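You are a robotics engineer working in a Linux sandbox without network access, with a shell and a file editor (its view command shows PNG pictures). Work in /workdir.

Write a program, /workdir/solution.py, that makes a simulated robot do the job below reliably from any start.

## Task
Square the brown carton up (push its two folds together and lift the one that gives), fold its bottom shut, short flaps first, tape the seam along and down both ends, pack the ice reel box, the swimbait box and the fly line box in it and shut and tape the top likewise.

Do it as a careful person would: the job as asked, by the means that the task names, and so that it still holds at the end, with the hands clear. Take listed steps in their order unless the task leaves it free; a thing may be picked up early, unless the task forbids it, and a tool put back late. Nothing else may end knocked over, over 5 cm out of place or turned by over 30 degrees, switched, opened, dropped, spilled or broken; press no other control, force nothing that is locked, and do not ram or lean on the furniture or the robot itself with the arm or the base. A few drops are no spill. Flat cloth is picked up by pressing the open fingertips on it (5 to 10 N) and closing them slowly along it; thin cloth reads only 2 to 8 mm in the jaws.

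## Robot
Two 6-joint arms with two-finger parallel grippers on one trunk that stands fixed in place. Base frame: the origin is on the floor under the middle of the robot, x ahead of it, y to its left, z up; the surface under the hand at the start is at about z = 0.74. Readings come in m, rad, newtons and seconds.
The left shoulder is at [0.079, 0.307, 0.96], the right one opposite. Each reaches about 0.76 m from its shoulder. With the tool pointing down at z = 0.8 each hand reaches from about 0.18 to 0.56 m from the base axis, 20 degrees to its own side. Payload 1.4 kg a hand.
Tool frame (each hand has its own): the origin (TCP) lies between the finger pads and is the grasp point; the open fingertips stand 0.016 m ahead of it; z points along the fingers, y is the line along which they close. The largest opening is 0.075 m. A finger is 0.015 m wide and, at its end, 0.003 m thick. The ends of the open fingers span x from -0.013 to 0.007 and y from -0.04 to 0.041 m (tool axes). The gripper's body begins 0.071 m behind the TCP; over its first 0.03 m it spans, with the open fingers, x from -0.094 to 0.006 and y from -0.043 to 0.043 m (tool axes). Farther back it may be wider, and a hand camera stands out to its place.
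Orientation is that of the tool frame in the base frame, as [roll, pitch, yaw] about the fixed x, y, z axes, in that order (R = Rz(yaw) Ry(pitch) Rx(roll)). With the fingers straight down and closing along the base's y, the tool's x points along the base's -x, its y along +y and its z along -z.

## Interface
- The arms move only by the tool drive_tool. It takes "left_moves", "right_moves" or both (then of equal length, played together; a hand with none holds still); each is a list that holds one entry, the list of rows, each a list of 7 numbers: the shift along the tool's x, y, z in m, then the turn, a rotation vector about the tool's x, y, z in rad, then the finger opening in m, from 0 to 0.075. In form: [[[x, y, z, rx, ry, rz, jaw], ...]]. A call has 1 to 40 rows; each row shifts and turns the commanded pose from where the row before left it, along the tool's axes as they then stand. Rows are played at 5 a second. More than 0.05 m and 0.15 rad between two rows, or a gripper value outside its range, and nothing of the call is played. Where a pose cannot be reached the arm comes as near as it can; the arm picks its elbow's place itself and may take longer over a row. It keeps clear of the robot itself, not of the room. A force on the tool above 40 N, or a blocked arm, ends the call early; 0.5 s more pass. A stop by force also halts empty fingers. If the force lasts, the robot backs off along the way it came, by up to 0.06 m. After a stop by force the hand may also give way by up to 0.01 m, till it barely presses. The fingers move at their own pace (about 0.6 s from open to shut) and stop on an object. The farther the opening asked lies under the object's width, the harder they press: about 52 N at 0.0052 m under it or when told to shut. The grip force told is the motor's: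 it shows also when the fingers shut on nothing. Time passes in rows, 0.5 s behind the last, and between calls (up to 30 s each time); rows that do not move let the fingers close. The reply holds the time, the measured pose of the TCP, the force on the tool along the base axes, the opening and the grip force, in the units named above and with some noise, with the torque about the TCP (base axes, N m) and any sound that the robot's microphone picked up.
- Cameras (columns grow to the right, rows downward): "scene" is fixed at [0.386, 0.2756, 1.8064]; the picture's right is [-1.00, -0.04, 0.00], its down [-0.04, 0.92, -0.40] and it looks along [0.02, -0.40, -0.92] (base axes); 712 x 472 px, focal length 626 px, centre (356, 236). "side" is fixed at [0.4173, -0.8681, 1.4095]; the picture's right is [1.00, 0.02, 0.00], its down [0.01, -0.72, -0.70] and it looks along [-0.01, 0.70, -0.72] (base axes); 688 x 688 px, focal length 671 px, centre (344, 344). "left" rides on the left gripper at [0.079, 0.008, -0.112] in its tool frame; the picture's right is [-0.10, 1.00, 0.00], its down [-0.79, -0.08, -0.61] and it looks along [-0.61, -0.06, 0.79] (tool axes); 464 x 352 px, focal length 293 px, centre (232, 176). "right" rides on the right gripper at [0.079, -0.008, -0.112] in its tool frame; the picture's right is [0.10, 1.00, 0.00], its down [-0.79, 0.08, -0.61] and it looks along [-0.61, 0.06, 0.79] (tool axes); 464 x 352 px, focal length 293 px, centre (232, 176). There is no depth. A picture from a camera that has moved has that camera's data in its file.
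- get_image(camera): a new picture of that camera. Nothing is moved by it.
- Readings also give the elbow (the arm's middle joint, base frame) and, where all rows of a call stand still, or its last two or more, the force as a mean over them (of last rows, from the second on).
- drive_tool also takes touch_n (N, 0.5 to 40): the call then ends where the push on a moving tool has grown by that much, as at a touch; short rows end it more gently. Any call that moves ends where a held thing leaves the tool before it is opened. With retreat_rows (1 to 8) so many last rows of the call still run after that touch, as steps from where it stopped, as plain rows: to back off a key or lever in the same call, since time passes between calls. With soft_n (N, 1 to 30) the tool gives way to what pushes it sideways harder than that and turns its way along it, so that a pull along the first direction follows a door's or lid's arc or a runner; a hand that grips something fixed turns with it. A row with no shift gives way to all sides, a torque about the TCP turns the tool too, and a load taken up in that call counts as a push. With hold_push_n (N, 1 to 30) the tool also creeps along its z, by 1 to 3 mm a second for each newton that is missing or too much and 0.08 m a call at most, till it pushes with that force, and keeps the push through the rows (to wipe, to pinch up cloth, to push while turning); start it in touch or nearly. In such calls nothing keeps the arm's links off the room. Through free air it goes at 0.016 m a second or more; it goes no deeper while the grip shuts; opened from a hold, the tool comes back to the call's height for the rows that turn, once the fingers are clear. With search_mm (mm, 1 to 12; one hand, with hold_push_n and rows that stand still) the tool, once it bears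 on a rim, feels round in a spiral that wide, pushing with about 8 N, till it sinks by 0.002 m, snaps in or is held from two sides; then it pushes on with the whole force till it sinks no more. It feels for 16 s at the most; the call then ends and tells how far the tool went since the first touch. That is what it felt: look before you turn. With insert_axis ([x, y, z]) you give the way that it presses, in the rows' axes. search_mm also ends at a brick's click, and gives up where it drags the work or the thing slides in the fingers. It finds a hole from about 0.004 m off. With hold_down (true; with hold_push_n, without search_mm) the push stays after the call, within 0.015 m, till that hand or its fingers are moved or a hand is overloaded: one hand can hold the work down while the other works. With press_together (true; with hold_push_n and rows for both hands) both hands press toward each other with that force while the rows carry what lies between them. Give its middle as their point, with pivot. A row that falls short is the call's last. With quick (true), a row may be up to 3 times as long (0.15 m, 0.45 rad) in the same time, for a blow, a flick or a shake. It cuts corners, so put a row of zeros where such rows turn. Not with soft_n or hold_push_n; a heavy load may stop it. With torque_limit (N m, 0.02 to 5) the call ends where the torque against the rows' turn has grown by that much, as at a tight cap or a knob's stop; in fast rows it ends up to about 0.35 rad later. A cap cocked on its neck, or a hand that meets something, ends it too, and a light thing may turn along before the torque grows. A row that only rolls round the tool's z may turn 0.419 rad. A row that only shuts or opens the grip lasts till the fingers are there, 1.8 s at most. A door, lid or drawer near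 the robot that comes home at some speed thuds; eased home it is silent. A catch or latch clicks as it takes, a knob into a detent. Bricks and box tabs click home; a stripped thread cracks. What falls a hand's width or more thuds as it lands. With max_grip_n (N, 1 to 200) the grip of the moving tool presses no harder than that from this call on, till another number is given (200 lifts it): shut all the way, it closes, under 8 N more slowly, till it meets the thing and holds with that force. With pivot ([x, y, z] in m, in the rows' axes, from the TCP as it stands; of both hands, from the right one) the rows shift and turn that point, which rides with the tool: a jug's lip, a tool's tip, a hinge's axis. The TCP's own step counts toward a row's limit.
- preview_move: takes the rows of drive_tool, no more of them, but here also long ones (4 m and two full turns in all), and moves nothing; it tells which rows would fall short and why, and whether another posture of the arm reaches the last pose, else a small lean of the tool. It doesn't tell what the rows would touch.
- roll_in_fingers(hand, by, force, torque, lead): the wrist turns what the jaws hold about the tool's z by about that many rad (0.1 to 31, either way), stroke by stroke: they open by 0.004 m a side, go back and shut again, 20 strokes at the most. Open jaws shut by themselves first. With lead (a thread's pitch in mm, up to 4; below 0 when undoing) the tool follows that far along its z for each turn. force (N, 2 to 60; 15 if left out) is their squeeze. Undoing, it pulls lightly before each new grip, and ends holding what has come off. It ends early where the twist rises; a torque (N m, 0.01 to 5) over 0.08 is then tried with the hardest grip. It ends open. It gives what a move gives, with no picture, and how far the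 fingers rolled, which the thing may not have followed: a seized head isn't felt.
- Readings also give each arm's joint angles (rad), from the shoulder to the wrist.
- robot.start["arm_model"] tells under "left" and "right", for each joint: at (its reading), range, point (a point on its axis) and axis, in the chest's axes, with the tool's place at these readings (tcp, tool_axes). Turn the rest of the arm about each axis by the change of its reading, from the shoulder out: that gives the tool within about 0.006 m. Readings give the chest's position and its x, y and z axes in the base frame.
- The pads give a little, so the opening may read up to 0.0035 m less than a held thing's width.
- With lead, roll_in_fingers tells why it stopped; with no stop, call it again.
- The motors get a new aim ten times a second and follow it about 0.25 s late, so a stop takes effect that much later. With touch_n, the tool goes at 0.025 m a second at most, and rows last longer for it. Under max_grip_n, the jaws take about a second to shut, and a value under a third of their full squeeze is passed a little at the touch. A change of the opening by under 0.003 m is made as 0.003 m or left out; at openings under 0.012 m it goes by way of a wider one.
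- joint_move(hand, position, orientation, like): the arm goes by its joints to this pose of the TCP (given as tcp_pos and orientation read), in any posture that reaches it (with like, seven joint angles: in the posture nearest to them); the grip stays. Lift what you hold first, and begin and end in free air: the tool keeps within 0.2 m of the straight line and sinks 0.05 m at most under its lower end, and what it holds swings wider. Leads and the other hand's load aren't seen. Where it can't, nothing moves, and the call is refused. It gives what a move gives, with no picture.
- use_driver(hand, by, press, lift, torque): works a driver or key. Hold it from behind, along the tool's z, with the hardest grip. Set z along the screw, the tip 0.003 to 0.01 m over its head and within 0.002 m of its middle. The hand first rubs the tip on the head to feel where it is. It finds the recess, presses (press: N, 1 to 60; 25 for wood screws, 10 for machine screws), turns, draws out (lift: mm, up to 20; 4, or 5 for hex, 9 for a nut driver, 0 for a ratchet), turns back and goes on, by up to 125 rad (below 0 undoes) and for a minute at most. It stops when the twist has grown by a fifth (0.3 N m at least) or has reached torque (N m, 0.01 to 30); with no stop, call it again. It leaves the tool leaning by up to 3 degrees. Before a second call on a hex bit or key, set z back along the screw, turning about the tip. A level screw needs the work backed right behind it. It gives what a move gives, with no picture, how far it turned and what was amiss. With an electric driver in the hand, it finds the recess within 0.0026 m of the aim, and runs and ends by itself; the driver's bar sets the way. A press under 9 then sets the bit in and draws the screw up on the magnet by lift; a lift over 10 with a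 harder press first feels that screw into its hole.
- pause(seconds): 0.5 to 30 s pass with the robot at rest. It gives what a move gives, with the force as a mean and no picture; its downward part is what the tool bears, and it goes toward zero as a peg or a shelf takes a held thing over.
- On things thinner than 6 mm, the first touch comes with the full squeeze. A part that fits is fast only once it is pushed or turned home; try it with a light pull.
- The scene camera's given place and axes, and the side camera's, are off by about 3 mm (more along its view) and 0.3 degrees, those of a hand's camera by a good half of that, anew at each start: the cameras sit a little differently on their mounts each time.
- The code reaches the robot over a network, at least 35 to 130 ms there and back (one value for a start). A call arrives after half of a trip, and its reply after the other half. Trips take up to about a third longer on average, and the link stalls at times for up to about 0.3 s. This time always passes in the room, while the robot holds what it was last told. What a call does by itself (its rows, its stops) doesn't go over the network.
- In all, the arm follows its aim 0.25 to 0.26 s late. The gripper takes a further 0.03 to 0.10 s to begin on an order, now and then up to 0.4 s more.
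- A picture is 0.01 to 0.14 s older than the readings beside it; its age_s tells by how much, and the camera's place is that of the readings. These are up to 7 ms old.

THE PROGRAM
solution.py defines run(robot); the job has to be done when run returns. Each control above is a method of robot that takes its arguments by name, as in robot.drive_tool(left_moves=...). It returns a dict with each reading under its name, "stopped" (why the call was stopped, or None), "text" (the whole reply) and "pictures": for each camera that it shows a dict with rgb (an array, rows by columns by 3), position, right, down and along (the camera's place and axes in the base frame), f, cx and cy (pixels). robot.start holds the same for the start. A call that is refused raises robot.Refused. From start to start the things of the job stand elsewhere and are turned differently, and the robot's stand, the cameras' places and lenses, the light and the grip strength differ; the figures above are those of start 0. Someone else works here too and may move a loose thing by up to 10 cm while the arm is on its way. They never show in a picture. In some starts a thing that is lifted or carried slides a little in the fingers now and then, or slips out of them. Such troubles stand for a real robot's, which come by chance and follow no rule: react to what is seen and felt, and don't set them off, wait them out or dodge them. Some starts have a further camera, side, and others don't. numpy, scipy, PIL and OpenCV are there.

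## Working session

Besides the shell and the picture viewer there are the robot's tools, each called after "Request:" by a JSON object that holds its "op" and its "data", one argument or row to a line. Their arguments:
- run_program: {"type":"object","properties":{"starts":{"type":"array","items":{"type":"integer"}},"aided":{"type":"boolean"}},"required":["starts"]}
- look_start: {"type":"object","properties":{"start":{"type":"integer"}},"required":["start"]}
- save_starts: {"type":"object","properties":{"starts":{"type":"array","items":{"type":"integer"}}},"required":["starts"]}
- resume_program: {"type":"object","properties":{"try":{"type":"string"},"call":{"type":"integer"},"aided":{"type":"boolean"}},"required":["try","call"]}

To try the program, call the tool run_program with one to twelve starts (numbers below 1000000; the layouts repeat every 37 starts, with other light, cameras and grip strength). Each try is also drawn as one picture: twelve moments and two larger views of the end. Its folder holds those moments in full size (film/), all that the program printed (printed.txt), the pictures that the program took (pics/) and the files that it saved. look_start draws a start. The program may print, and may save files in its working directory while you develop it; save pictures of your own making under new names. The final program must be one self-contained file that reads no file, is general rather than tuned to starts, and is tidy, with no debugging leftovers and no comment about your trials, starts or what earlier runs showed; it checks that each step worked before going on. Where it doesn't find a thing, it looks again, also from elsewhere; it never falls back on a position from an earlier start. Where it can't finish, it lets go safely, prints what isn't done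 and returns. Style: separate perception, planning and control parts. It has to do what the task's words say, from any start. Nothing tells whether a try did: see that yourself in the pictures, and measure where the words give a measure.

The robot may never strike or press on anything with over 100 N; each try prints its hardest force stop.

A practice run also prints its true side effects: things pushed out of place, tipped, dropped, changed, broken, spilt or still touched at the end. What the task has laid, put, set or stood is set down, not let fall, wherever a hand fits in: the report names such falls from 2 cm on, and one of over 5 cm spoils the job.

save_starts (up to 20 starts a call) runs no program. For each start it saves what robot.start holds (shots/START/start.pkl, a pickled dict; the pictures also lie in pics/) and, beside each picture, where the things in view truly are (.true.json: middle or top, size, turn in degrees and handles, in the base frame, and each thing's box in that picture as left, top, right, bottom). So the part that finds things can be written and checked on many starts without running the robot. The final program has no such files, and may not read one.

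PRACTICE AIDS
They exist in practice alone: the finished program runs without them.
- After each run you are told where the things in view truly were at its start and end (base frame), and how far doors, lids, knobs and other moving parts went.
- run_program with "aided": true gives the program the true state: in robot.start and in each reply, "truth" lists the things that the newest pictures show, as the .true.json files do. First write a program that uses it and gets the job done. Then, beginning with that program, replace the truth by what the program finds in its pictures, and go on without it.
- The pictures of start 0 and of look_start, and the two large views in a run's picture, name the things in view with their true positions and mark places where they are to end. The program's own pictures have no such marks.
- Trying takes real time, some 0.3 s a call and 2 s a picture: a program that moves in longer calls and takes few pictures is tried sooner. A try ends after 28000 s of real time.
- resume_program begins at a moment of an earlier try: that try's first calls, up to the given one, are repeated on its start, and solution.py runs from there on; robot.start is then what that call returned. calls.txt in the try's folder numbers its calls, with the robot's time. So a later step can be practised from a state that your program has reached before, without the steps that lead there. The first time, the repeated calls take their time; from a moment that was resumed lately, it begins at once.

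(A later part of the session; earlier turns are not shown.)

```bash
cd /workdir; cat dev/lab.py
```

```text
# development helpers (appended after src for experiments)
import pickle
np.set_printoptions(precision=3,suppress=True,linewidth=200)
class Abort(Exception): pass
CAL={'left':vec(-.32,-.84,.26,-1.86,-.16,.44)*DEG,'right':vec(-.23,-1.5,.7,-1.68,1.76,-3.92)*DEG}
def to_true(h,T): return bent(h,T,CAL[h]+sag(h,T))@inverse(bent(h,T,0))@T
def to_read(h,T): return bent(h,T,-CAL[h]-sag(h,T))@inverse(bent(h,T,0))@T
class Lab:
    def __init__(s,robot):
        s.robot=robot;s.r=robot.start;s.T={};s.take(s.r)
        s.cmd={h:s.at(h) for h in HANDS};s.jaw={h:(0.0 if s.r[h+'_gripper_force']>3 or s.r[h+'_finger_gap']<0.002 else min(.075,s.r[h+'_finger_gap'])) for h in HANDS}
        s.mem={};s.log={};s.raw={h:to_read(h,s.cmd[h]) for h in HANDS}
        if s.r['clock']>0:
            import glob
            for f in sorted(glob.glob('/workdir/runs/*/lab.pkl'))[::-1]:
                d=pickle.load(open(f,'rb'))
                ks=[k for k in d if -0.01<s.key()[0]-k[0]<0.6 and np.abs(np.subtract(k,s.key())[1:]).max()<.011]
                if ks: s.cmd,s.jaw,s.T,s.mem=pickle.loads(d[ks[-1]]);break
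            else: print('NO SAVED STATE, using unstopped');s.cmd,s.jaw,s.T,s.mem=pickle.load(open(sorted(glob.glob('/workdir/runs/*/unstopped.pkl'))[-1],'rb'))
            if 'raw' in s.mem: s.raw=s.mem['raw']
            else: s.raw=dict(s.cmd);s.cmd={h:to_true(h,s.raw[h]) for h in HANDS}
        s.mem['raw']=s.raw
    def key(s): return (s.r['clock'],*np.round(s.r['right_tcp_pos'],2),*np.round(s.r['left_tcp_pos'],2))
    def save(s):
        s.log[s.key()]=pickle.dumps((s.cmd,s.jaw,s.T,s.mem));pickle.dump(s.log,open('lab.pkl','wb'))
    def take(s,r):
        if 'left_tcp_pos' in r: s.r=r
        for t in r.get('truth',[]): s.T[t['name'].replace('brown carton ','')]=t
        s.fresh=[t['name'].replace('brown carton ','') for t in r.get('truth',[])]
    def at(s,h): return to_true(h,pose(s.r[h+'_tcp_pos'],Rotation.from_euler('xyz',s.r[h+'_orientation']).as_matrix()))
    def img(s,*cams):
        for c in cams:
            r=s.robot.get_image(camera=c);s.take(r)
        s.save()
        return r['pictures'][c]
    def go(s,left=None,right=None,v=0.15,w=0.6,lj=None,rj=None,tag=None,still=0,**kw):
        paths={h:(p if isinstance(p,list) else [p]) for h,p in(('left',left),('right',right)) if p is not None}
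        for h,j in(('left',lj),('right',rj)):
            if j is not None:
                s.jaw[h]=j;paths.setdefault(h,[s.cmd[h]])
        n=max(len(p) for p in paths.values())
        for h in paths: paths[h]=[s.cmd[h]]+paths[h]+[paths[h][-1]]*(n-len(paths[h]))
        cost=np.cumsum([0]+[max(max(gap(p[i],p[i+1])[0]/(v*.2),gap(p[i],p[i+1])[1]/(min(w,.7)*.2),1e-6) for p in paths.values()) for i in range(n)])
        N=int(np.ceil(cost[-1]));ts=np.interp(np.linspace(0,cost[-1],N+1),cost,np.arange(n+1))
        P={h:[between(p[min(int(t),n-1)],p[min(int(t),n-1)+1],t-min(int(t),n-1)) for t in ts]+[p[-1]]*still for h,p in paths.items()}
        N+=still
        for a in range(0,N,40):
            b=min(N,a+40);args={}
            for h,p in P.items():
                rows=[]
                for i in range(a,b):
                    d=inverse(s.raw[h])@to_read(h,p[i+1]);s.raw[h]=to_read(h,p[i+1]);rows.append([float(x) for x in(*d[:3,3],*rotvec_of(d),s.jaw[h])])
                args[h+'_moves']=[rows]
            r=s.robot.drive_tool(**args,**kw);s.take(r)
            for h in P: s.cmd[h]=P[h][b]
            ex=s.extra()
            if ex: print('   !',ex)
            if r['stopped'] or 'out of reach' in r['text']:
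                print('   stopped',r['stopped']);pickle.dump((s.cmd,s.jaw,s.T,s.mem),open('unstopped.pkl','wb'))
                for h in P: s.cmd[h]=s.at(h);s.raw[h]=to_read(h,s.cmd[h])
                if 'touch_n' not in kw: s.show('ABORT');s.img('side');raise Abort()
                break
        if tag: s.show(tag,list(P))
        s.save()
        return r
    def extra(s):
        return [l for l in s.r['text'].split('\n') if l and not l.startswith(('left_','right_','clock','chest','left joints','right joints','stops so far'))]
    def show(s,tag,hs=HANDS):
        o=f"{tag} t={s.r['clock']}"
        for h in hs:
            o+=f" | {h[0]} p{s.at(h)[:3,3]} e{np.round(1000*(s.at(h)[:3,3]-s.cmd[h][:3,3]),1)} {gap(s.at(h),s.cmd[h])[1]/DEG:.1f}d F{s.r[h+'_contact_force']} g{s.r[h+'_finger_gap']}"
        print(o);s.state()
    def state(s):
        T=s.T
        if 'brown carton' not in T: return
        g=lambda n:(f"{T[n]['now']:.0f}"+('' if n in s.fresh else '?')) if n in T else '-'
        c=T['brown carton']
        print('      carton',c['centre'],c['yaw'],c['tilt'],'' if 'brown carton' in s.fresh else '?','walls',g('left wall'),g('right wall'),g('back wall'),'bot LRFB',*[g(n+' bottom flap') for n in('left','right','front','back')],'top',*[g(n+' top flap') for n in('left','right','front','back')])
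def tip_pose(p,axes): return pose(np.asarray(p)-axes@TIP,axes)
def logk(L,h):
    q=arm_posture(h,L.at(h))[0];qc=arm_posture(h,L.cmd[h])[0];T,P,A=arm_forward(h,q)
    F=np.array(L.r[h+'_contact_force']);M=np.array(L.r[h+'_moment'])
    tau=np.cross(A,T[:3,3]-P)@F+A@M
    print('K',h,*np.round(q-qc,4),*np.round(tau,3))
KJ=vec(320,400,300,15,15,15)
def push(h,T,F,at=None):
    q=arm_posture(h,T)[0];_,P,A=arm_forward(h,q)
    p=apply(T,TIP) if at is None else at
    return arm_forward(h,q+np.cross(A,p-P)@F/KJ)[0]
def flat(L):
    c=L.T['brown carton'];a=c['yaw']*DEG;u=vec(np.cos(a),np.sin(a),0)
    return vec(*c['centre'][:2],0.74),u,cross(Z,u)
def lean(d,deg,cam): return tool_axes(-Z*np.cos(deg*DEG)+unit(d)*np.sin(deg*DEG),cam)
def pt_pose(p,axes,pt): return pose(np.asarray(p)-axes@pt,axes)
def squeeze_pose(h,c,u,n,elev,gam,half,sgn=1):
    w=-SIDE[h]*u   # outward normal of this hand's wall
    d=-n*np.cos(elev*DEG)+Z*np.sin(elev*DEG)
    along=-(w*np.cos(gam*DEG)+d*np.sin(gam*DEG))
    R=tool_axes(along,-sgn*d)
    return pt_pose(c+half*w,R,vec(-0.013 if sgn>0 else 0.007,0,0.016))
def tcarton(L):
    """true frame: x left->right wall, z bottom->top, origin centre of the four walls"""
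    T=L.T;c=np.mean([T[k]['centre'] for k in('brown carton','left wall','right wall','back wall')],0)
    t=-unit(np.array(T['left wall']['axis'],float));u=np.array(T['front bottom flap']['axis'],float)*-1
    t2=unit(np.mean([T[k+' top flap']['pivot'] for k in('left','right','front','back')],0)-np.mean([T[k+' bottom flap']['pivot'] for k in('left','right','front','back')],0))
    u=unit(u-t2*(u@t2))
    return pose(c,np.column_stack([u,cross(t2,u),t2]))
def desc(C): return f"c{C[:3,3]} u{C[:3,0]} top{C[:3,2]}"
def roll(L,C,e0,e1,target,gam=35,sq=0.010,sgn=-1,lift=0.02,pics=()):
    """C: true frame; target: function share-> frame"""
    u=C[:3,0]*(-1 if C[1,0]>0 else 1);u=unit(u*vec(1,1,0));n=cross(Z,u);c=C[:3,3]
    P=lambda h,half:squeeze_pose(h,c,u,n,e0,gam,half,sgn)
    for h in HANDS: travel(L,h,P(h,.145),.075)
    L.go(left=P('left',.11-sq),right=P('right',.11-sq),v=0.04,tag='squeezed');print(desc(tcarton(L)))
    if pics:L.img(*pics)
    rel={h:inverse(C)@L.cmd[h] for h in HANDS}
    for seg in target:
        print('margins',[round(min(reach_margin(h,F@rel[h]) for F in seg),2) for h in HANDS])
        L.go(left=[F@rel['left'] for F in seg],right=[F@rel['right'] for F in seg],v=0.08,w=0.4,tag='carry');print(desc(tcarton(L)),'want',desc(seg[-1]))
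        if pics:L.img(*pics)
    u=seg[-1][:3,0]*(-1 if seg[-1][1,0]>0 else 1)
    L.go(left=shifted(L.cmd['left'],-0.035*u),right=shifted(L.cmd['right'],0.035*u),v=0.04,tag='released');print(desc(tcarton(L)))
def yawed(c,deg): return pose(c,rot(Z*deg*DEG))
def things(L,skip=()):
    B=[TABLE_BLOCK]+TRUNK
    for k,t in L.T.items():
        if ('box' in k or 'gun' in k) and k not in skip and t.get('tilt',0)<20 and t['centre'][2]<0.79: B.append(Block(yawed(t['centre'],t['yaw']),t['size']))
    if 'carton' not in skip and 'left wall' in L.T:
        if L.T['left wall']['now']>40: B.append(Block(tcarton(L),(.23,.165,.25)))
        else: o,u,n=flat(L);B.append(Block(pose(o+.075*u,np.column_stack([u,n,Z])),(.37,.25,.026)))
    if 'leaf' in L.mem: B.append(Block(*L.mem['leaf']))
    return B
def other(h): return HANDS[1-HANDS.index(h)]
def travel(L,h,T,jaw=None,skip=(),load=None,**kw):
    if jaw is not None: L.jaw[h]=jaw
    B=things(L,skip);ob=arm_balls(other(h),L.cmd[other(h)],L.jaw[other(h)])
    def room(t):
        b=arm_balls(h,t,L.jaw[h],load);return np.minimum(clearance(b,B),spacing(b,ob)-0.03)
    if reach_margin(h,T)<0.02: print('GOAL MARGIN',h,reach_margin(h,T))
    P=free_path(h,L.cmd[h],T,room)
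    if P is None: raise SystemExit(f'no path {h} {room(L.cmd[h])} {room(T)}')
    return L.go(**{h:P},**{'v':0.22,'w':0.7,**kw})
def carton_blocks(C,lo=0.125,hi=0.125): return [Block(C@pose((0,0,(hi-lo)/2)),(.218,.155,lo+hi))]
def grips(h,C,axis,half,at):
    w=axis*(1 if axis[1]*SIDE[h]>0 else -1);fw=unit(cross(w,Z))*SIDE[h]
    e,g,s=grid(np.arange(10,171,5)*DEG,np.arange(15,76,5)*DEG,[-1,1])
    d=swung(-fw,Z,e);pt=np.where(s[:,None]>0,vec(.007,0,.016),vec(-.013,0,.016))
    return placed(pt,tool_axes(-swung(w,d,g),-s[:,None]*d),at+half*w),w,np.column_stack([e/DEG,g/DEG,s])
def carry_path(C,D,ext,n=8,lift=0.025):
    cs=np.column_stack(grid([-.11,.11],[-.078,.078],[-ext[0],ext[1]]))
    P=between(C,D,np.linspace(0,1,n+1))
    P=shifted(P,(TABLE+lift-apply(P,cs)[...,2].min(-1))[:,None]*Z)
    return np.concatenate([C[None],P,D[None]])
def plan_carry(L,C,targets,ax,ext=(.125,.125),up=0.0):
    B=things(L,('carton',));axis=unit(C[:3,ax]*vec(1,1,0));half=(.11,.0785)[ax];G={}
    for h in HANDS:
        T,w,par=grips(h,C,axis,half,C[:3,3]+up*Z)
        own=clearance(arm_balls(h,shifted(T,.012*w),.075),carton_blocks(C,*ext))>0.004
        sc=lambda T:np.minimum(reach_margin(h,T),15*clearance(arm_balls(h,T,.075),B))
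        m=np.minimum(sc(shifted(T,-.01*w)),sc(shifted(T,.03*w)));k=own&(m>.05)
        G[h]=(inverse(C)@T[k],C[:3,:3].T@w,par[k],m[k])
    best=(-9,)
    for D in targets:
        P=carry_path(C,D,ext);res={}
        for h in HANDS:
            rel,w,par,m=G[h];T=P[:,None]@shifted(rel,-.01*w);Te=D@shifted(rel,.03*w)
            m=np.minimum(m,np.minimum(reach_margin(h,T).min(0),reach_margin(h,Te)))
            top=np.argsort(-m)[:6];m2=np.minimum(m[top],15*clearance(arm_balls(h,Te[top],.075),B));i=top[m2.argmax()];res[h]=(m2.max(),rel[i],w,par[i])
        s=min(r[0] for r in res.values())
        if s>best[0]:best=(s,P,res)
    print('plan',best[0],desc(best[1][-1]),[best[2][h][3] for h in HANDS])
    return best[1:]
def do_carry(L,P,res,F=7,pics=()):
    G=lambda h,Fr,out:Fr@shifted(res[h][1],out*res[h][2])
    S=lambda h,Fr:pressing(h,G(h,Fr,0),-F*(Fr[:3,:3]@res[h][2]))
    for h in HANDS: travel(L,h,G(h,P[0],.03),.075)
    L.go(**{h:[G(h,P[0],0),S(h,P[0])] for h in HANDS},v=0.04,tag='squeezed');print(desc(tcarton(L)))
    if pics:L.img(*pics)
    for seg in(P[1:2],P[2:6],P[6:-1],P[-1:]):
        L.go(**{h:[S(h,Fr) for Fr in seg] for h in HANDS},v=0.06,w=0.4);print(desc(tcarton(L)),'want',desc(seg[-1]),L.r['left_contact_force'],L.r['right_contact_force'])
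        if pics:L.img(*pics)
    L.go(**{h:[G(h,P[-1],0),G(h,P[-1],.03)] for h in HANDS},v=0.04,tag='released');print(desc(tcarton(L)))
def home(L,*hs):
    for h in hs or HANDS: travel(L,h,pose(vec(.3,SIDE[h]*.33,.98),lean(X,0,-X)))
ROLLER=vec(.1415,-.0505,0)
def gun_grip(beta,gx=-0.06,gz=0.0):
    return pose((gx,-.017,gz),tool_axes(swung(-Z,X,beta*DEG),-X+0*Z if beta<80 else -Z))
def gun_at(p,s,th):
    x=swung(s,Z,th*DEG);y=swung(Z,-s,th*DEG);return placed(ROLLER,np.stack([x,y,cross(x,y)],-1),p)
def best(h,T,B=(),jaw=0.0,tag=''):
    """T: (steps,cands,4,4)"""
    m=reach_margin(h,T).min(0)
    if B: m=np.minimum(m,15*clearance(arm_balls(h,T,jaw),B).min(0))
    i=m.argmax();print('best',tag,h,i,round(m[i],2));return i
def stand(L):
    """frame of the upright carton: z up, x along the seam (pointing right), origin at the upper creases"""
    C=tcarton(L);u=unit(C[:3,0]*vec(1,1,0));u=u*(-1 if u[1]>0 else 1)
    return upright(C[:3,3]+.05*Z,heading(u))
def dirs(lo=0,hi=70,step=10,az=20,roll=30):
    t,a,r=grid(np.arange(lo,hi+1,step)*DEG,np.arange(0,360,az)*DEG,np.arange(0,360,roll)*DEG)
    al=swung(-Z,swung(X,Y,a),t);e=swung(Y,-X,a)
    return tool_axes(al,swung(e,cross(al,e),r)),np.column_stack([t,a,r])/DEG
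def lcrease(w): return w*.1118-.0033*Z if abs(w[0])>.5 else w*.0768+.0006*Z
def flap_block(S,w,ang):
    d=swung(Z,-w,ang*DEG);n=swung(w,Z,ang*DEG)
    return Block(S@pose(lcrease(w)+.0382*d,np.column_stack([d,cross(n,d),n])),(.0764,.143 if abs(w[0])>.5 else .213,.0035))
def body_block(S): return Block(S@pose((0,0,(TABLE-S[2,3])/2)),(.227,.157,S[2,3]-TABLE))
def flap_point(S,w,ang,r=.05,off=0.0,along=0.0):
    return apply(S,lcrease(w)+r*swung(Z,-w,ang*DEG)+(.00175+off)*swung(w,Z,ang*DEG)+along*cross(Z,w))
def plan_fold(L,h,S,w,angs,others,r=.05,along=0.0):
    """orientation for which only the tip meets the flap"""
    R,par=dirs(10,70);B=things(L,('carton',))+wall_blocks(S)+others;m=reach_margin(h,placed(TIP,R,flap_point(S,w,angs[0],r,.03,0)))
    for a in angs:
        T=placed(TIP,R,flap_point(S,w,a,r,.004,along));m=np.minimum(m,reach_margin(h,T))
    k=np.where(m>.1)[0];m=m[k];R=R[k]
    for a in angs:
        T=placed(TIP,R,flap_point(S,w,a,r,.004,along));b=arm_balls(h,T,0.0)
        far=np.linalg.norm(b[0,:,:3]-apply(T[0],TIP),axis=-1)>.03
        m=np.minimum(m,np.minimum(25*clearance(b,B),0.15+40*clearance(b[:,far],[flap_block(S,w,a)])))
    i=m.argmax();print('fold',h,par[k[i]],round(m[i],2));return R[i]
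def wall_blocks(S):
    d=S[2,3]-TABLE
    return [Block(S@pose((k*.1118,0,-d/2)),(.0035,.15,d)) for k in(1,-1)]+[Block(S@pose((0,k*.0768,-d/2)),(.22,.0035,d)) for k in(1,-1)]
def pick_pair(opts,jaws=(0,0),K=70,tag=''):
    """opts[h]=(T[steps,n],score[n])"""
    I={};Bl={}
    for h,j in zip(HANDS,jaws):
        T,m=opts[h];o=np.argsort(-m)[:K*4];I[h]=o[np.unique(np.r_[np.arange(min(K//2,len(o))),np.arange(0,len(o),8)])];Bl[h]=arm_balls(h,T[:,I[h]],j)[...,1::2,:]
    sp=np.min([spacing(a[:,None],b[None]) for a,b in zip(Bl['left'],Bl['right'])],0)
    sc=np.minimum(np.minimum.outer(opts['left'][1][I['left']],opts['right'][1][I['right']]),10*(sp-.01))
    i,j=np.unravel_index(sc.argmax(),sc.shape);print('pair',tag,round(sc.max(),2),round(sp[i,j],3),opts['left'][1][I['left'][i]].round(2),opts['right'][1][I['right'][j]].round(2))
    return {'left':I['left'][i],'right':I['right'][j]}
def on_flap(S,w,a,R,r,off=0.0,along=0.0):
    T=placed(TIP,R,flap_point(S,w,a,r,0,along));fb=flap_block(S,w,a);n=fb.frame[:3,2]
    b=apply(inverse(fb.frame)@T,np.vstack([finger_balls(0),PALM_BALLS])[:,:3]);rad=np.r_[finger_balls(0)[:,3],PALM_BALLS[:,3]]
    over=np.maximum(np.abs(b[...,:2])-fb.half[:2],0);e=rad**2-(over**2).sum(-1)
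    pen=np.where(e>0,np.sqrt(np.abs(e))+fb.half[2]-b[...,2],-1).max(-1)
    return shifted(T,(pen+off)[...,None]*n),pen
def plan_folds(L,S,W,keys,others):
    """keys: (angle,r,along)"""
    opts={};RR={};B=things(L,('carton',))+wall_blocks(S)+others
    for h in HANDS:
        R,par=dirs(10,70);kk=[(keys[0][0],keys[0][1],.025,keys[0][2])]+[(a,r,0,al) for a,r,al in keys]
        res=[on_flap(S,W[h],a,R,r,off,al*(np.sign(cross(Z,W[h])@X*-SIDE[h]) or 1)) for a,r,off,al in kk];T=np.array([r[0] for r in res]);pen=np.max([r[1] for r in res],0)
        m=np.minimum(reach_margin(h,T).min(0),.6-30*pen);k=m>.05;T=T[:,k]
        opts[h]=(T,np.minimum(m[k],.15+25*clearance(arm_balls(h,T,0),B).min(0)));RR[h]=(R[k],par[k])
    I=pick_pair(opts);print([RR[h][1][I[h]] for h in HANDS])
    ka=np.array(keys,float)
    def P(h,a,off=0):
        return on_flap(S,W[h],a,RR[h][0][I[h]],np.interp(a,ka[:,0],ka[:,1]),off,np.interp(a,ka[:,0],ka[:,2])*(np.sign(cross(Z,W[h])@X*-SIDE[h]) or 1))[0]
    return P
def move_open(L,S,D,ws=(X,-X,Y,-Y)):
    res=[]
    for h in HANDS:
      for w in ws:
        a,c=grid(np.arange(-45,46,5)*DEG,[-1,1]);t=cross(Z,w)
        G=placed(TIP,tool_axes(swung(-Z,t,a),c[:,None]*t),lcrease(w)+.04*Z)
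        m=reach_margin(h,np.array([F@G for F in(shifted(S,.06*Z),S,D,shifted(D,.06*Z))])).min(0);i=m.argmax();res.append((m[i],h,tuple(w),a[i]/DEG,c[i],G[i]))
    r=max(res,key=lambda r:r[0]);print(r[:5]);h=r[1];G=r[5];J=lambda j:{h[0]+'j':j}
    travel(L,h,shifted(S@G,.06*Z),.04)
    L.go(**{h:S@G},v=.08);L.go(**J(0),still=5,max_grip_n=25)
    L.go(**{h:shifted(D@G,.004*Z)},v=.05,w=.3,tag='moved');print(desc(tcarton(L)))
    L.go(**{h:D@G},v=.05);L.go(**J(.04),still=3);L.go(**{h:shifted(D@G,.06*Z)},v=.08);home(L,h)
def straddle(L,h,S,w,B):
    t,c=grid(np.arange(-45,46,3)*DEG,[-1,1]);a=cross(Z,w)
    R=tool_axes(swung(-Z,a,t),c[:,None]*a);best=None
    for off in(-.02,-.01,0,.01,.02):
        P=lambda R,jaw,z,off=off:S@placed(TIP,R,w*(.1145-jaw/2+max(jaw-.04,0)*.45)+z*Z+off*a)
        T=np.array([P(R,.06,z) for z in(.085,0,-.04)]);m=np.minimum(reach_margin(h,T).min(0),25*clearance(arm_balls(h,T,.06),B).min(0))
        i=m.argmax()
        if best is None or m[i]>best[0]:best=(m[i],t[i]/DEG,c[i],off,lambda jaw,z,P=P,R=R[i]:P(R,jaw,z))
    print(h,np.round(best[:4],2));return best[4]
def overbend(L,h,S,w,hold):
    B=things(L,('carton',))+[flap_block(S,v,0) for v in(Y,-Y)]+wall_blocks(S)[2:]
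    P=straddle(L,h,S,w,B);J=lambda j:{h[0]+'j':j}
    travel(L,h,P(.06,.085),.06,max_grip_n=15);L.go(**{h:[P(.06,.03),P(.06,-.04)]},v=.06)
    for j in(.048,.036,.026):L.go(**{h:P(j,-.04)},**J(j))
    L.take(robot_pause(L,hold));L.show('squeezed',[h])
    L.go(**{h:P(.06,-.04)},**J(.06));L.go(**{h:[P(.06,.03),P(.06,.085)]},v=.1,tag='out');home(L,h)
def robot_pause(L,s): return L.robot.pause(seconds=s)
def hinge(S,w,T,ang): return S@turned(T,np.asarray(ang)[...,None]*DEG*cross(w,Z),lcrease(w))
def plan_pinch(L,S,w,top,others,hands=HANDS):
    a=cross(Z,w);half=.0715 if w[0] else .1065
    t,c,al,r=grid(np.arange(-90,91,10)*DEG,[-1,1],np.linspace(-1,1,7)*(half-.025),[.035,.05])
    G=placed(TIP,tool_axes(swung(-Z,a,t),c[:,None]*swung(a,Z,t)),lcrease(w)+r[:,None]*Z+al[:,None]*a)
    out=G@pose((0,0,-.05));B=things(L,('carton',))+wall_blocks(S)+others;res=[]
    for h in hands:
        T=np.array([hinge(S,w,out,0),*[hinge(S,w,G,x) for x in np.linspace(0,top,5)],hinge(S,w,out,.6*top)])
        m=reach_margin(h,T).min(0);k=np.where(m>.05)[0]
        if not len(k):continue
        cl=np.minimum(clearance(arm_balls(h,T[1:-1,k],.004),B).min(0),clearance(arm_balls(h,T[[0,1,3,-1]][:,k],.03),B).min(0))
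        own=clearance(moved_balls(T[1,k],PALM_BALLS),[flap_block(S,w,0)]);tipout=clearance(moved_balls(T[0,k],finger_balls(0)),[flap_block(S,w,0)])
        sc=np.minimum(m[k],30*np.min([cl,own,tipout+.005],0));i=k[sc.argmax()];res.append((sc.max(),h,t[i]/DEG,c[i],al[i],r[i],G[i]))
    b=max(res,key=lambda r:r[0]);print('pinch',w,b[1],np.round([b[0],*b[2:6]],3));return b[1],b[6]
def pinch_fold(L,S,w,top,others,hold=4):
    h,G=plan_pinch(L,S,w,top,others);J=lambda j:{h[0]+'j':j};out=G@pose((0,0,-.05))
    travel(L,h,hinge(S,w,out,0),.03);L.go(**{h:hinge(S,w,G,0)},v=.08);L.go(**J(0),still=5,max_grip_n=25,tag='grip')
    P=lambda x,G=G:shifted(hinge(S,w,G,x),-.003*Z*min(x/20,1))
    L.go(**{h:[P(x) for x in np.linspace(0,top,9)]},v=.08,w=.5,still=hold*5,tag='folded');L.img('side')
    L.go(**{h:[hinge(S,w,G,x) for x in np.linspace(top,.58*top,4)]},v=.08,w=.5);L.go(**J(.025),still=2);L.go(**{h:hinge(S,w,out,.58*top)},v=.08,tag='off')
    return h
def hold_pose(L,h,S,x,others=()):
    """open fingertips across the seam"""
    t,c=grid(np.arange(-70,71,5)*DEG,[-1,1]);R=tool_axes(swung(-Z,X,t),c[:,None]*swung(X,Z,t))
    low=np.where(R[:,2,0]>0,-.013,.007);pt=np.column_stack([low,0*low,0*low+.016])
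    P=lambda z,k=slice(None):S@placed(pt[k],R[k],vec(x,0,z))
    T=np.array([P(z) for z in(.075,.04,.003)]);B=things(L,('carton',))+list(others)
    m=np.minimum(reach_margin(h,T).min(0),20*clearance(body_balls(h,T[-1]),B+[body_block(S)]));return m,t,c,P
def edge_pose(S,w,a,R,along,up=0.0):
    """R in carton axes; finger's tapered edge on the flap's free edge"""
    s=np.where(R[...,2,1]>0,-1.,1.)[...,None];C=vec(-.034,0,-.015)+s*vec(0,.010,0);K=vec(-.013,0,.016)+s*vec(0,.003,0)
    d,n=swung(Z,-w,a*DEG),swung(w,Z,a*DEG);e=lcrease(w)+FLAP*d+.00175*n+np.asarray(along)[...,None]*cross(Z,w)
    pen=np.maximum(-dot(dot(R,(K-C)[...,None,:]),n),0)
    return S@placed(C,R,e+pen[...,None]*n+up*Z),np.where(pen[...,None]>0,K,C)
def plan_edge(L,S,w,top,others,hands=HANDS):
    R,par=dirs(10,70,10,15,15);e=R@vec(-.021,0,-.031);e[:,2]-=.007*np.abs(R[:,2,1]);inw=-e@w
    slope=np.arctan2(e[:,2],inw)/DEG;k=(slope>15)&(slope<42)&(inw>.018);R=R[k];par=np.c_[par[k],slope[k]]
    al=np.repeat([-.04,0,.04] if w[1] else [0.],len(R));n=len(al)//len(R);R=np.tile(R,(n,1,1));par=np.tile(par,(n,1))
    B=things(L,('carton',))+wall_blocks(S)+others;res=[];A=(0,25,50,75,top)
    for h in hands:
        T=np.array([edge_pose(S,w,0,R,al,.03)[0]]+[edge_pose(S,w,a,R,al)[0] for a in A]);m=reach_margin(h,T).min(0);k=np.where(m>.1)[0]
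        if not len(k):continue
        T=T[1:,k];ob=arm_balls(other(h),L.cmd[other(h)],.075)
        cl=np.minimum(clearance(arm_balls(h,T,0.),B).min(0)+.004,np.min([clearance(body_balls(h,t),[flap_block(S,w,a)]) for t,a in zip(T,A)],0))
        sc=np.minimum(m[k],30*cl)-np.abs(al[k]);i=k[sc.argmax()];res.append((sc.max(),h,i))
    print('edge',w,[(round(r[0],2),r[1],par[r[2]].round(),al[r[2]]) for r in res]);_,h,i=max(res)
    return h,lambda a,up=0.:edge_pose(S,w,a,R[i],al[i],up)
def edge_fold(L,S,w,top,others,hands=HANDS,hold=4,steps=True):
    h,P=plan_edge(L,S,w,top,others,hands);W=S[:3,:3]@w
    def Q(a):
        T,pt=P(a);return pressing(h,T,-Z*np.interp(a,[0,10,25,50,90],[14,14,10,7,9])-W*np.interp(a,[0,8,25,50],[2,4,2.5,1]),pt)
    travel(L,h,P(0,.02)[0],0.);L.go(**{h:[P(0)[0],Q(0)]},v=.04,still=2,tag='pressed')
    for a0,a1 in(((0,15),(15,35),(35,60),(60,top)) if steps else((0,top),)):
        L.go(**{h:[Q(a) for a in np.linspace(a0,a1,max(4,int((a1-a0)/6)))]},v=.04,still=2);print(a1,L.r[h+'_contact_force']);L.state()
        if a1==35:L.img('side','scene')
    L.take(L.robot.pause(seconds=hold));L.state()
    L.go(**{h:[P(a)[0] for a in(80,65,50)]+[P(50,.04)[0]]},v=.08);L.state();return h
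def gun_frame(L): t=L.T['red tape gun'];return yawed(t['centre'],t['yaw'])
def gun_hold(cam,gx,beta=0,deep=.010): return pose((gx,-.017,-deep),tool_axes(swung(-Z,X,beta*DEG),cam*swung(X,Z,beta*DEG)))
GUN=[Block(pose((-.09,-.017,0)),(.126,.02,.032)),Block(pose((.036,.0085,0)),(.1,.1,.056)),Block(pose((.12,-.035,0)),(.066,.055,.056))]
def gun_load(G): return np.vstack([b.moved(inverse(G)).balls(.03) for b in GUN])
def gun_tool(L,S,x,z,th,F=(0,0,0),y=0.):
    """roller centre at (x,y,z) of the carton; F = force of the roller on the work, carton axes"""
    G=L.mem['grip'];T=S@gun_at(vec(x,y,z),X,th)@G;iG=inverse(G)
    ch=joint_torques('right',T,S[:3,:3]@vec(*F),apply(iG,ROLLER))+joint_torques('right',T,4.0*Z,apply(iG,(.02,0,0)))
    return bent('right',T,ch*(SERVO_GIVE+LINK_GIVE))
def gun_show(L,S,tag):
    G=inverse(S)@L.at('right')@inverse(L.mem['grip']);t=L.T['red tape gun']
    print(tag,'roller',(1000*apply(G,ROLLER)).round(),'th',round(np.arctan2(G[2,0],G[0,0])/DEG),'FR',(S[:3,:3].T@L.r['right_contact_force']+4*Z).round(1),'FL',(S[:3,:3].T@L.r['left_contact_force']).round(1),'gap',L.r['right_finger_gap'],'true-model centre',(1000*(apply(inverse(S),t['centre'])-G[:3,3])).round() if 'red tape gun' in L.fresh else '');L.state()
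def gun_grips():
    cam,gx,be,ga=grid([-1,1],[-.11,-.075,-.045],np.arange(-40,41,10)*DEG,np.arange(-30,31,10)*DEG)
    al=swung(swung(-Z,X,be),Y,ga);R=tool_axes(al,cam[:,None]*swung(X,Z,be));k=(cam>0)|(gx<-.07)
    return placed(vec(0,0,-.008),R,np.column_stack([gx,0*gx-.017,0*gx]))[k],(np.abs(be)*.1+np.abs(ga)*.6+np.abs(gx+.06))[k]
def fetch_gun(L):
    h='right';B=gun_hold(1,-.04);D=yawed((.40,-.42,.769),60)
    for k in range(3):
        L.img('side','scene');F=gun_frame(L);print(L.T['red tape gun'])
        if min(reach_margin(h,shifted(F@B,z*Z)) for z in(0,.06))>.1:break
        G,c=gun_grips();m=reach_margin(h,np.array([F@G,F@G@pose((0,0,-.05)),shifted(F@G,.03*Z),D@G,D@G@pose((0,0,-.05))])).min(0)
        i=(np.minimum(m,.2)-c*.3-9*(m<.03)-9*(clearance(arm_balls(h,F@G,.045),[TABLE_BLOCK])<.001)).argmax();A=G[i];print('via',m[i],c[i])
        travel(L,h,F@A@pose((0,0,-.05)),.05,max_grip_n=200);L.go(right=F@A,v=.08);L.go(rj=0,still=5,tag='gripA')
        L.go(right=[shifted(between(F,D,s)@A,.025*Z) for s in np.linspace(0,1,6)],v=.1,w=.5);L.go(right=D@A,v=.04,still=2);L.go(rj=.05,still=3);L.go(right=D@A@pose((0,0,-.06)),v=.1)
    travel(L,h,shifted(F@B,.07*Z),.05);L.go(right=F@B,v=.08);L.go(rj=0,still=5,tag='gripB')
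    L.go(right=shifted(F@B,.08*Z),v=.05,still=2);L.mem['grip']=B;L.save()
def look_at(L,h,c,want,dist=.28,load=None):
    R,par=dirs(0,100,10,15,30);look=R@vec(-.61,-.06*SIDE[h],.79);R=R[look@unit(want)>.85];look=R@vec(-.61,-.06*SIDE[h],.79);T=placed(vec(.079,.008*SIDE[h],-.112),R,c-dist*look)
    o=other(h);b=arm_balls(h,T,.075);sc=np.min([reach_margin(h,T),5*spacing(b,arm_balls(o,L.cmd[o],.03,load))-.2,10*clearance(b,things(L,('red tape gun',))),.3+0*T[:,0,0]],0)+.3*look@unit(want);print('look',sc.max())
    travel(L,h,T[sc.argmax()],.075,skip=('red tape gun',));L.img(h)
```

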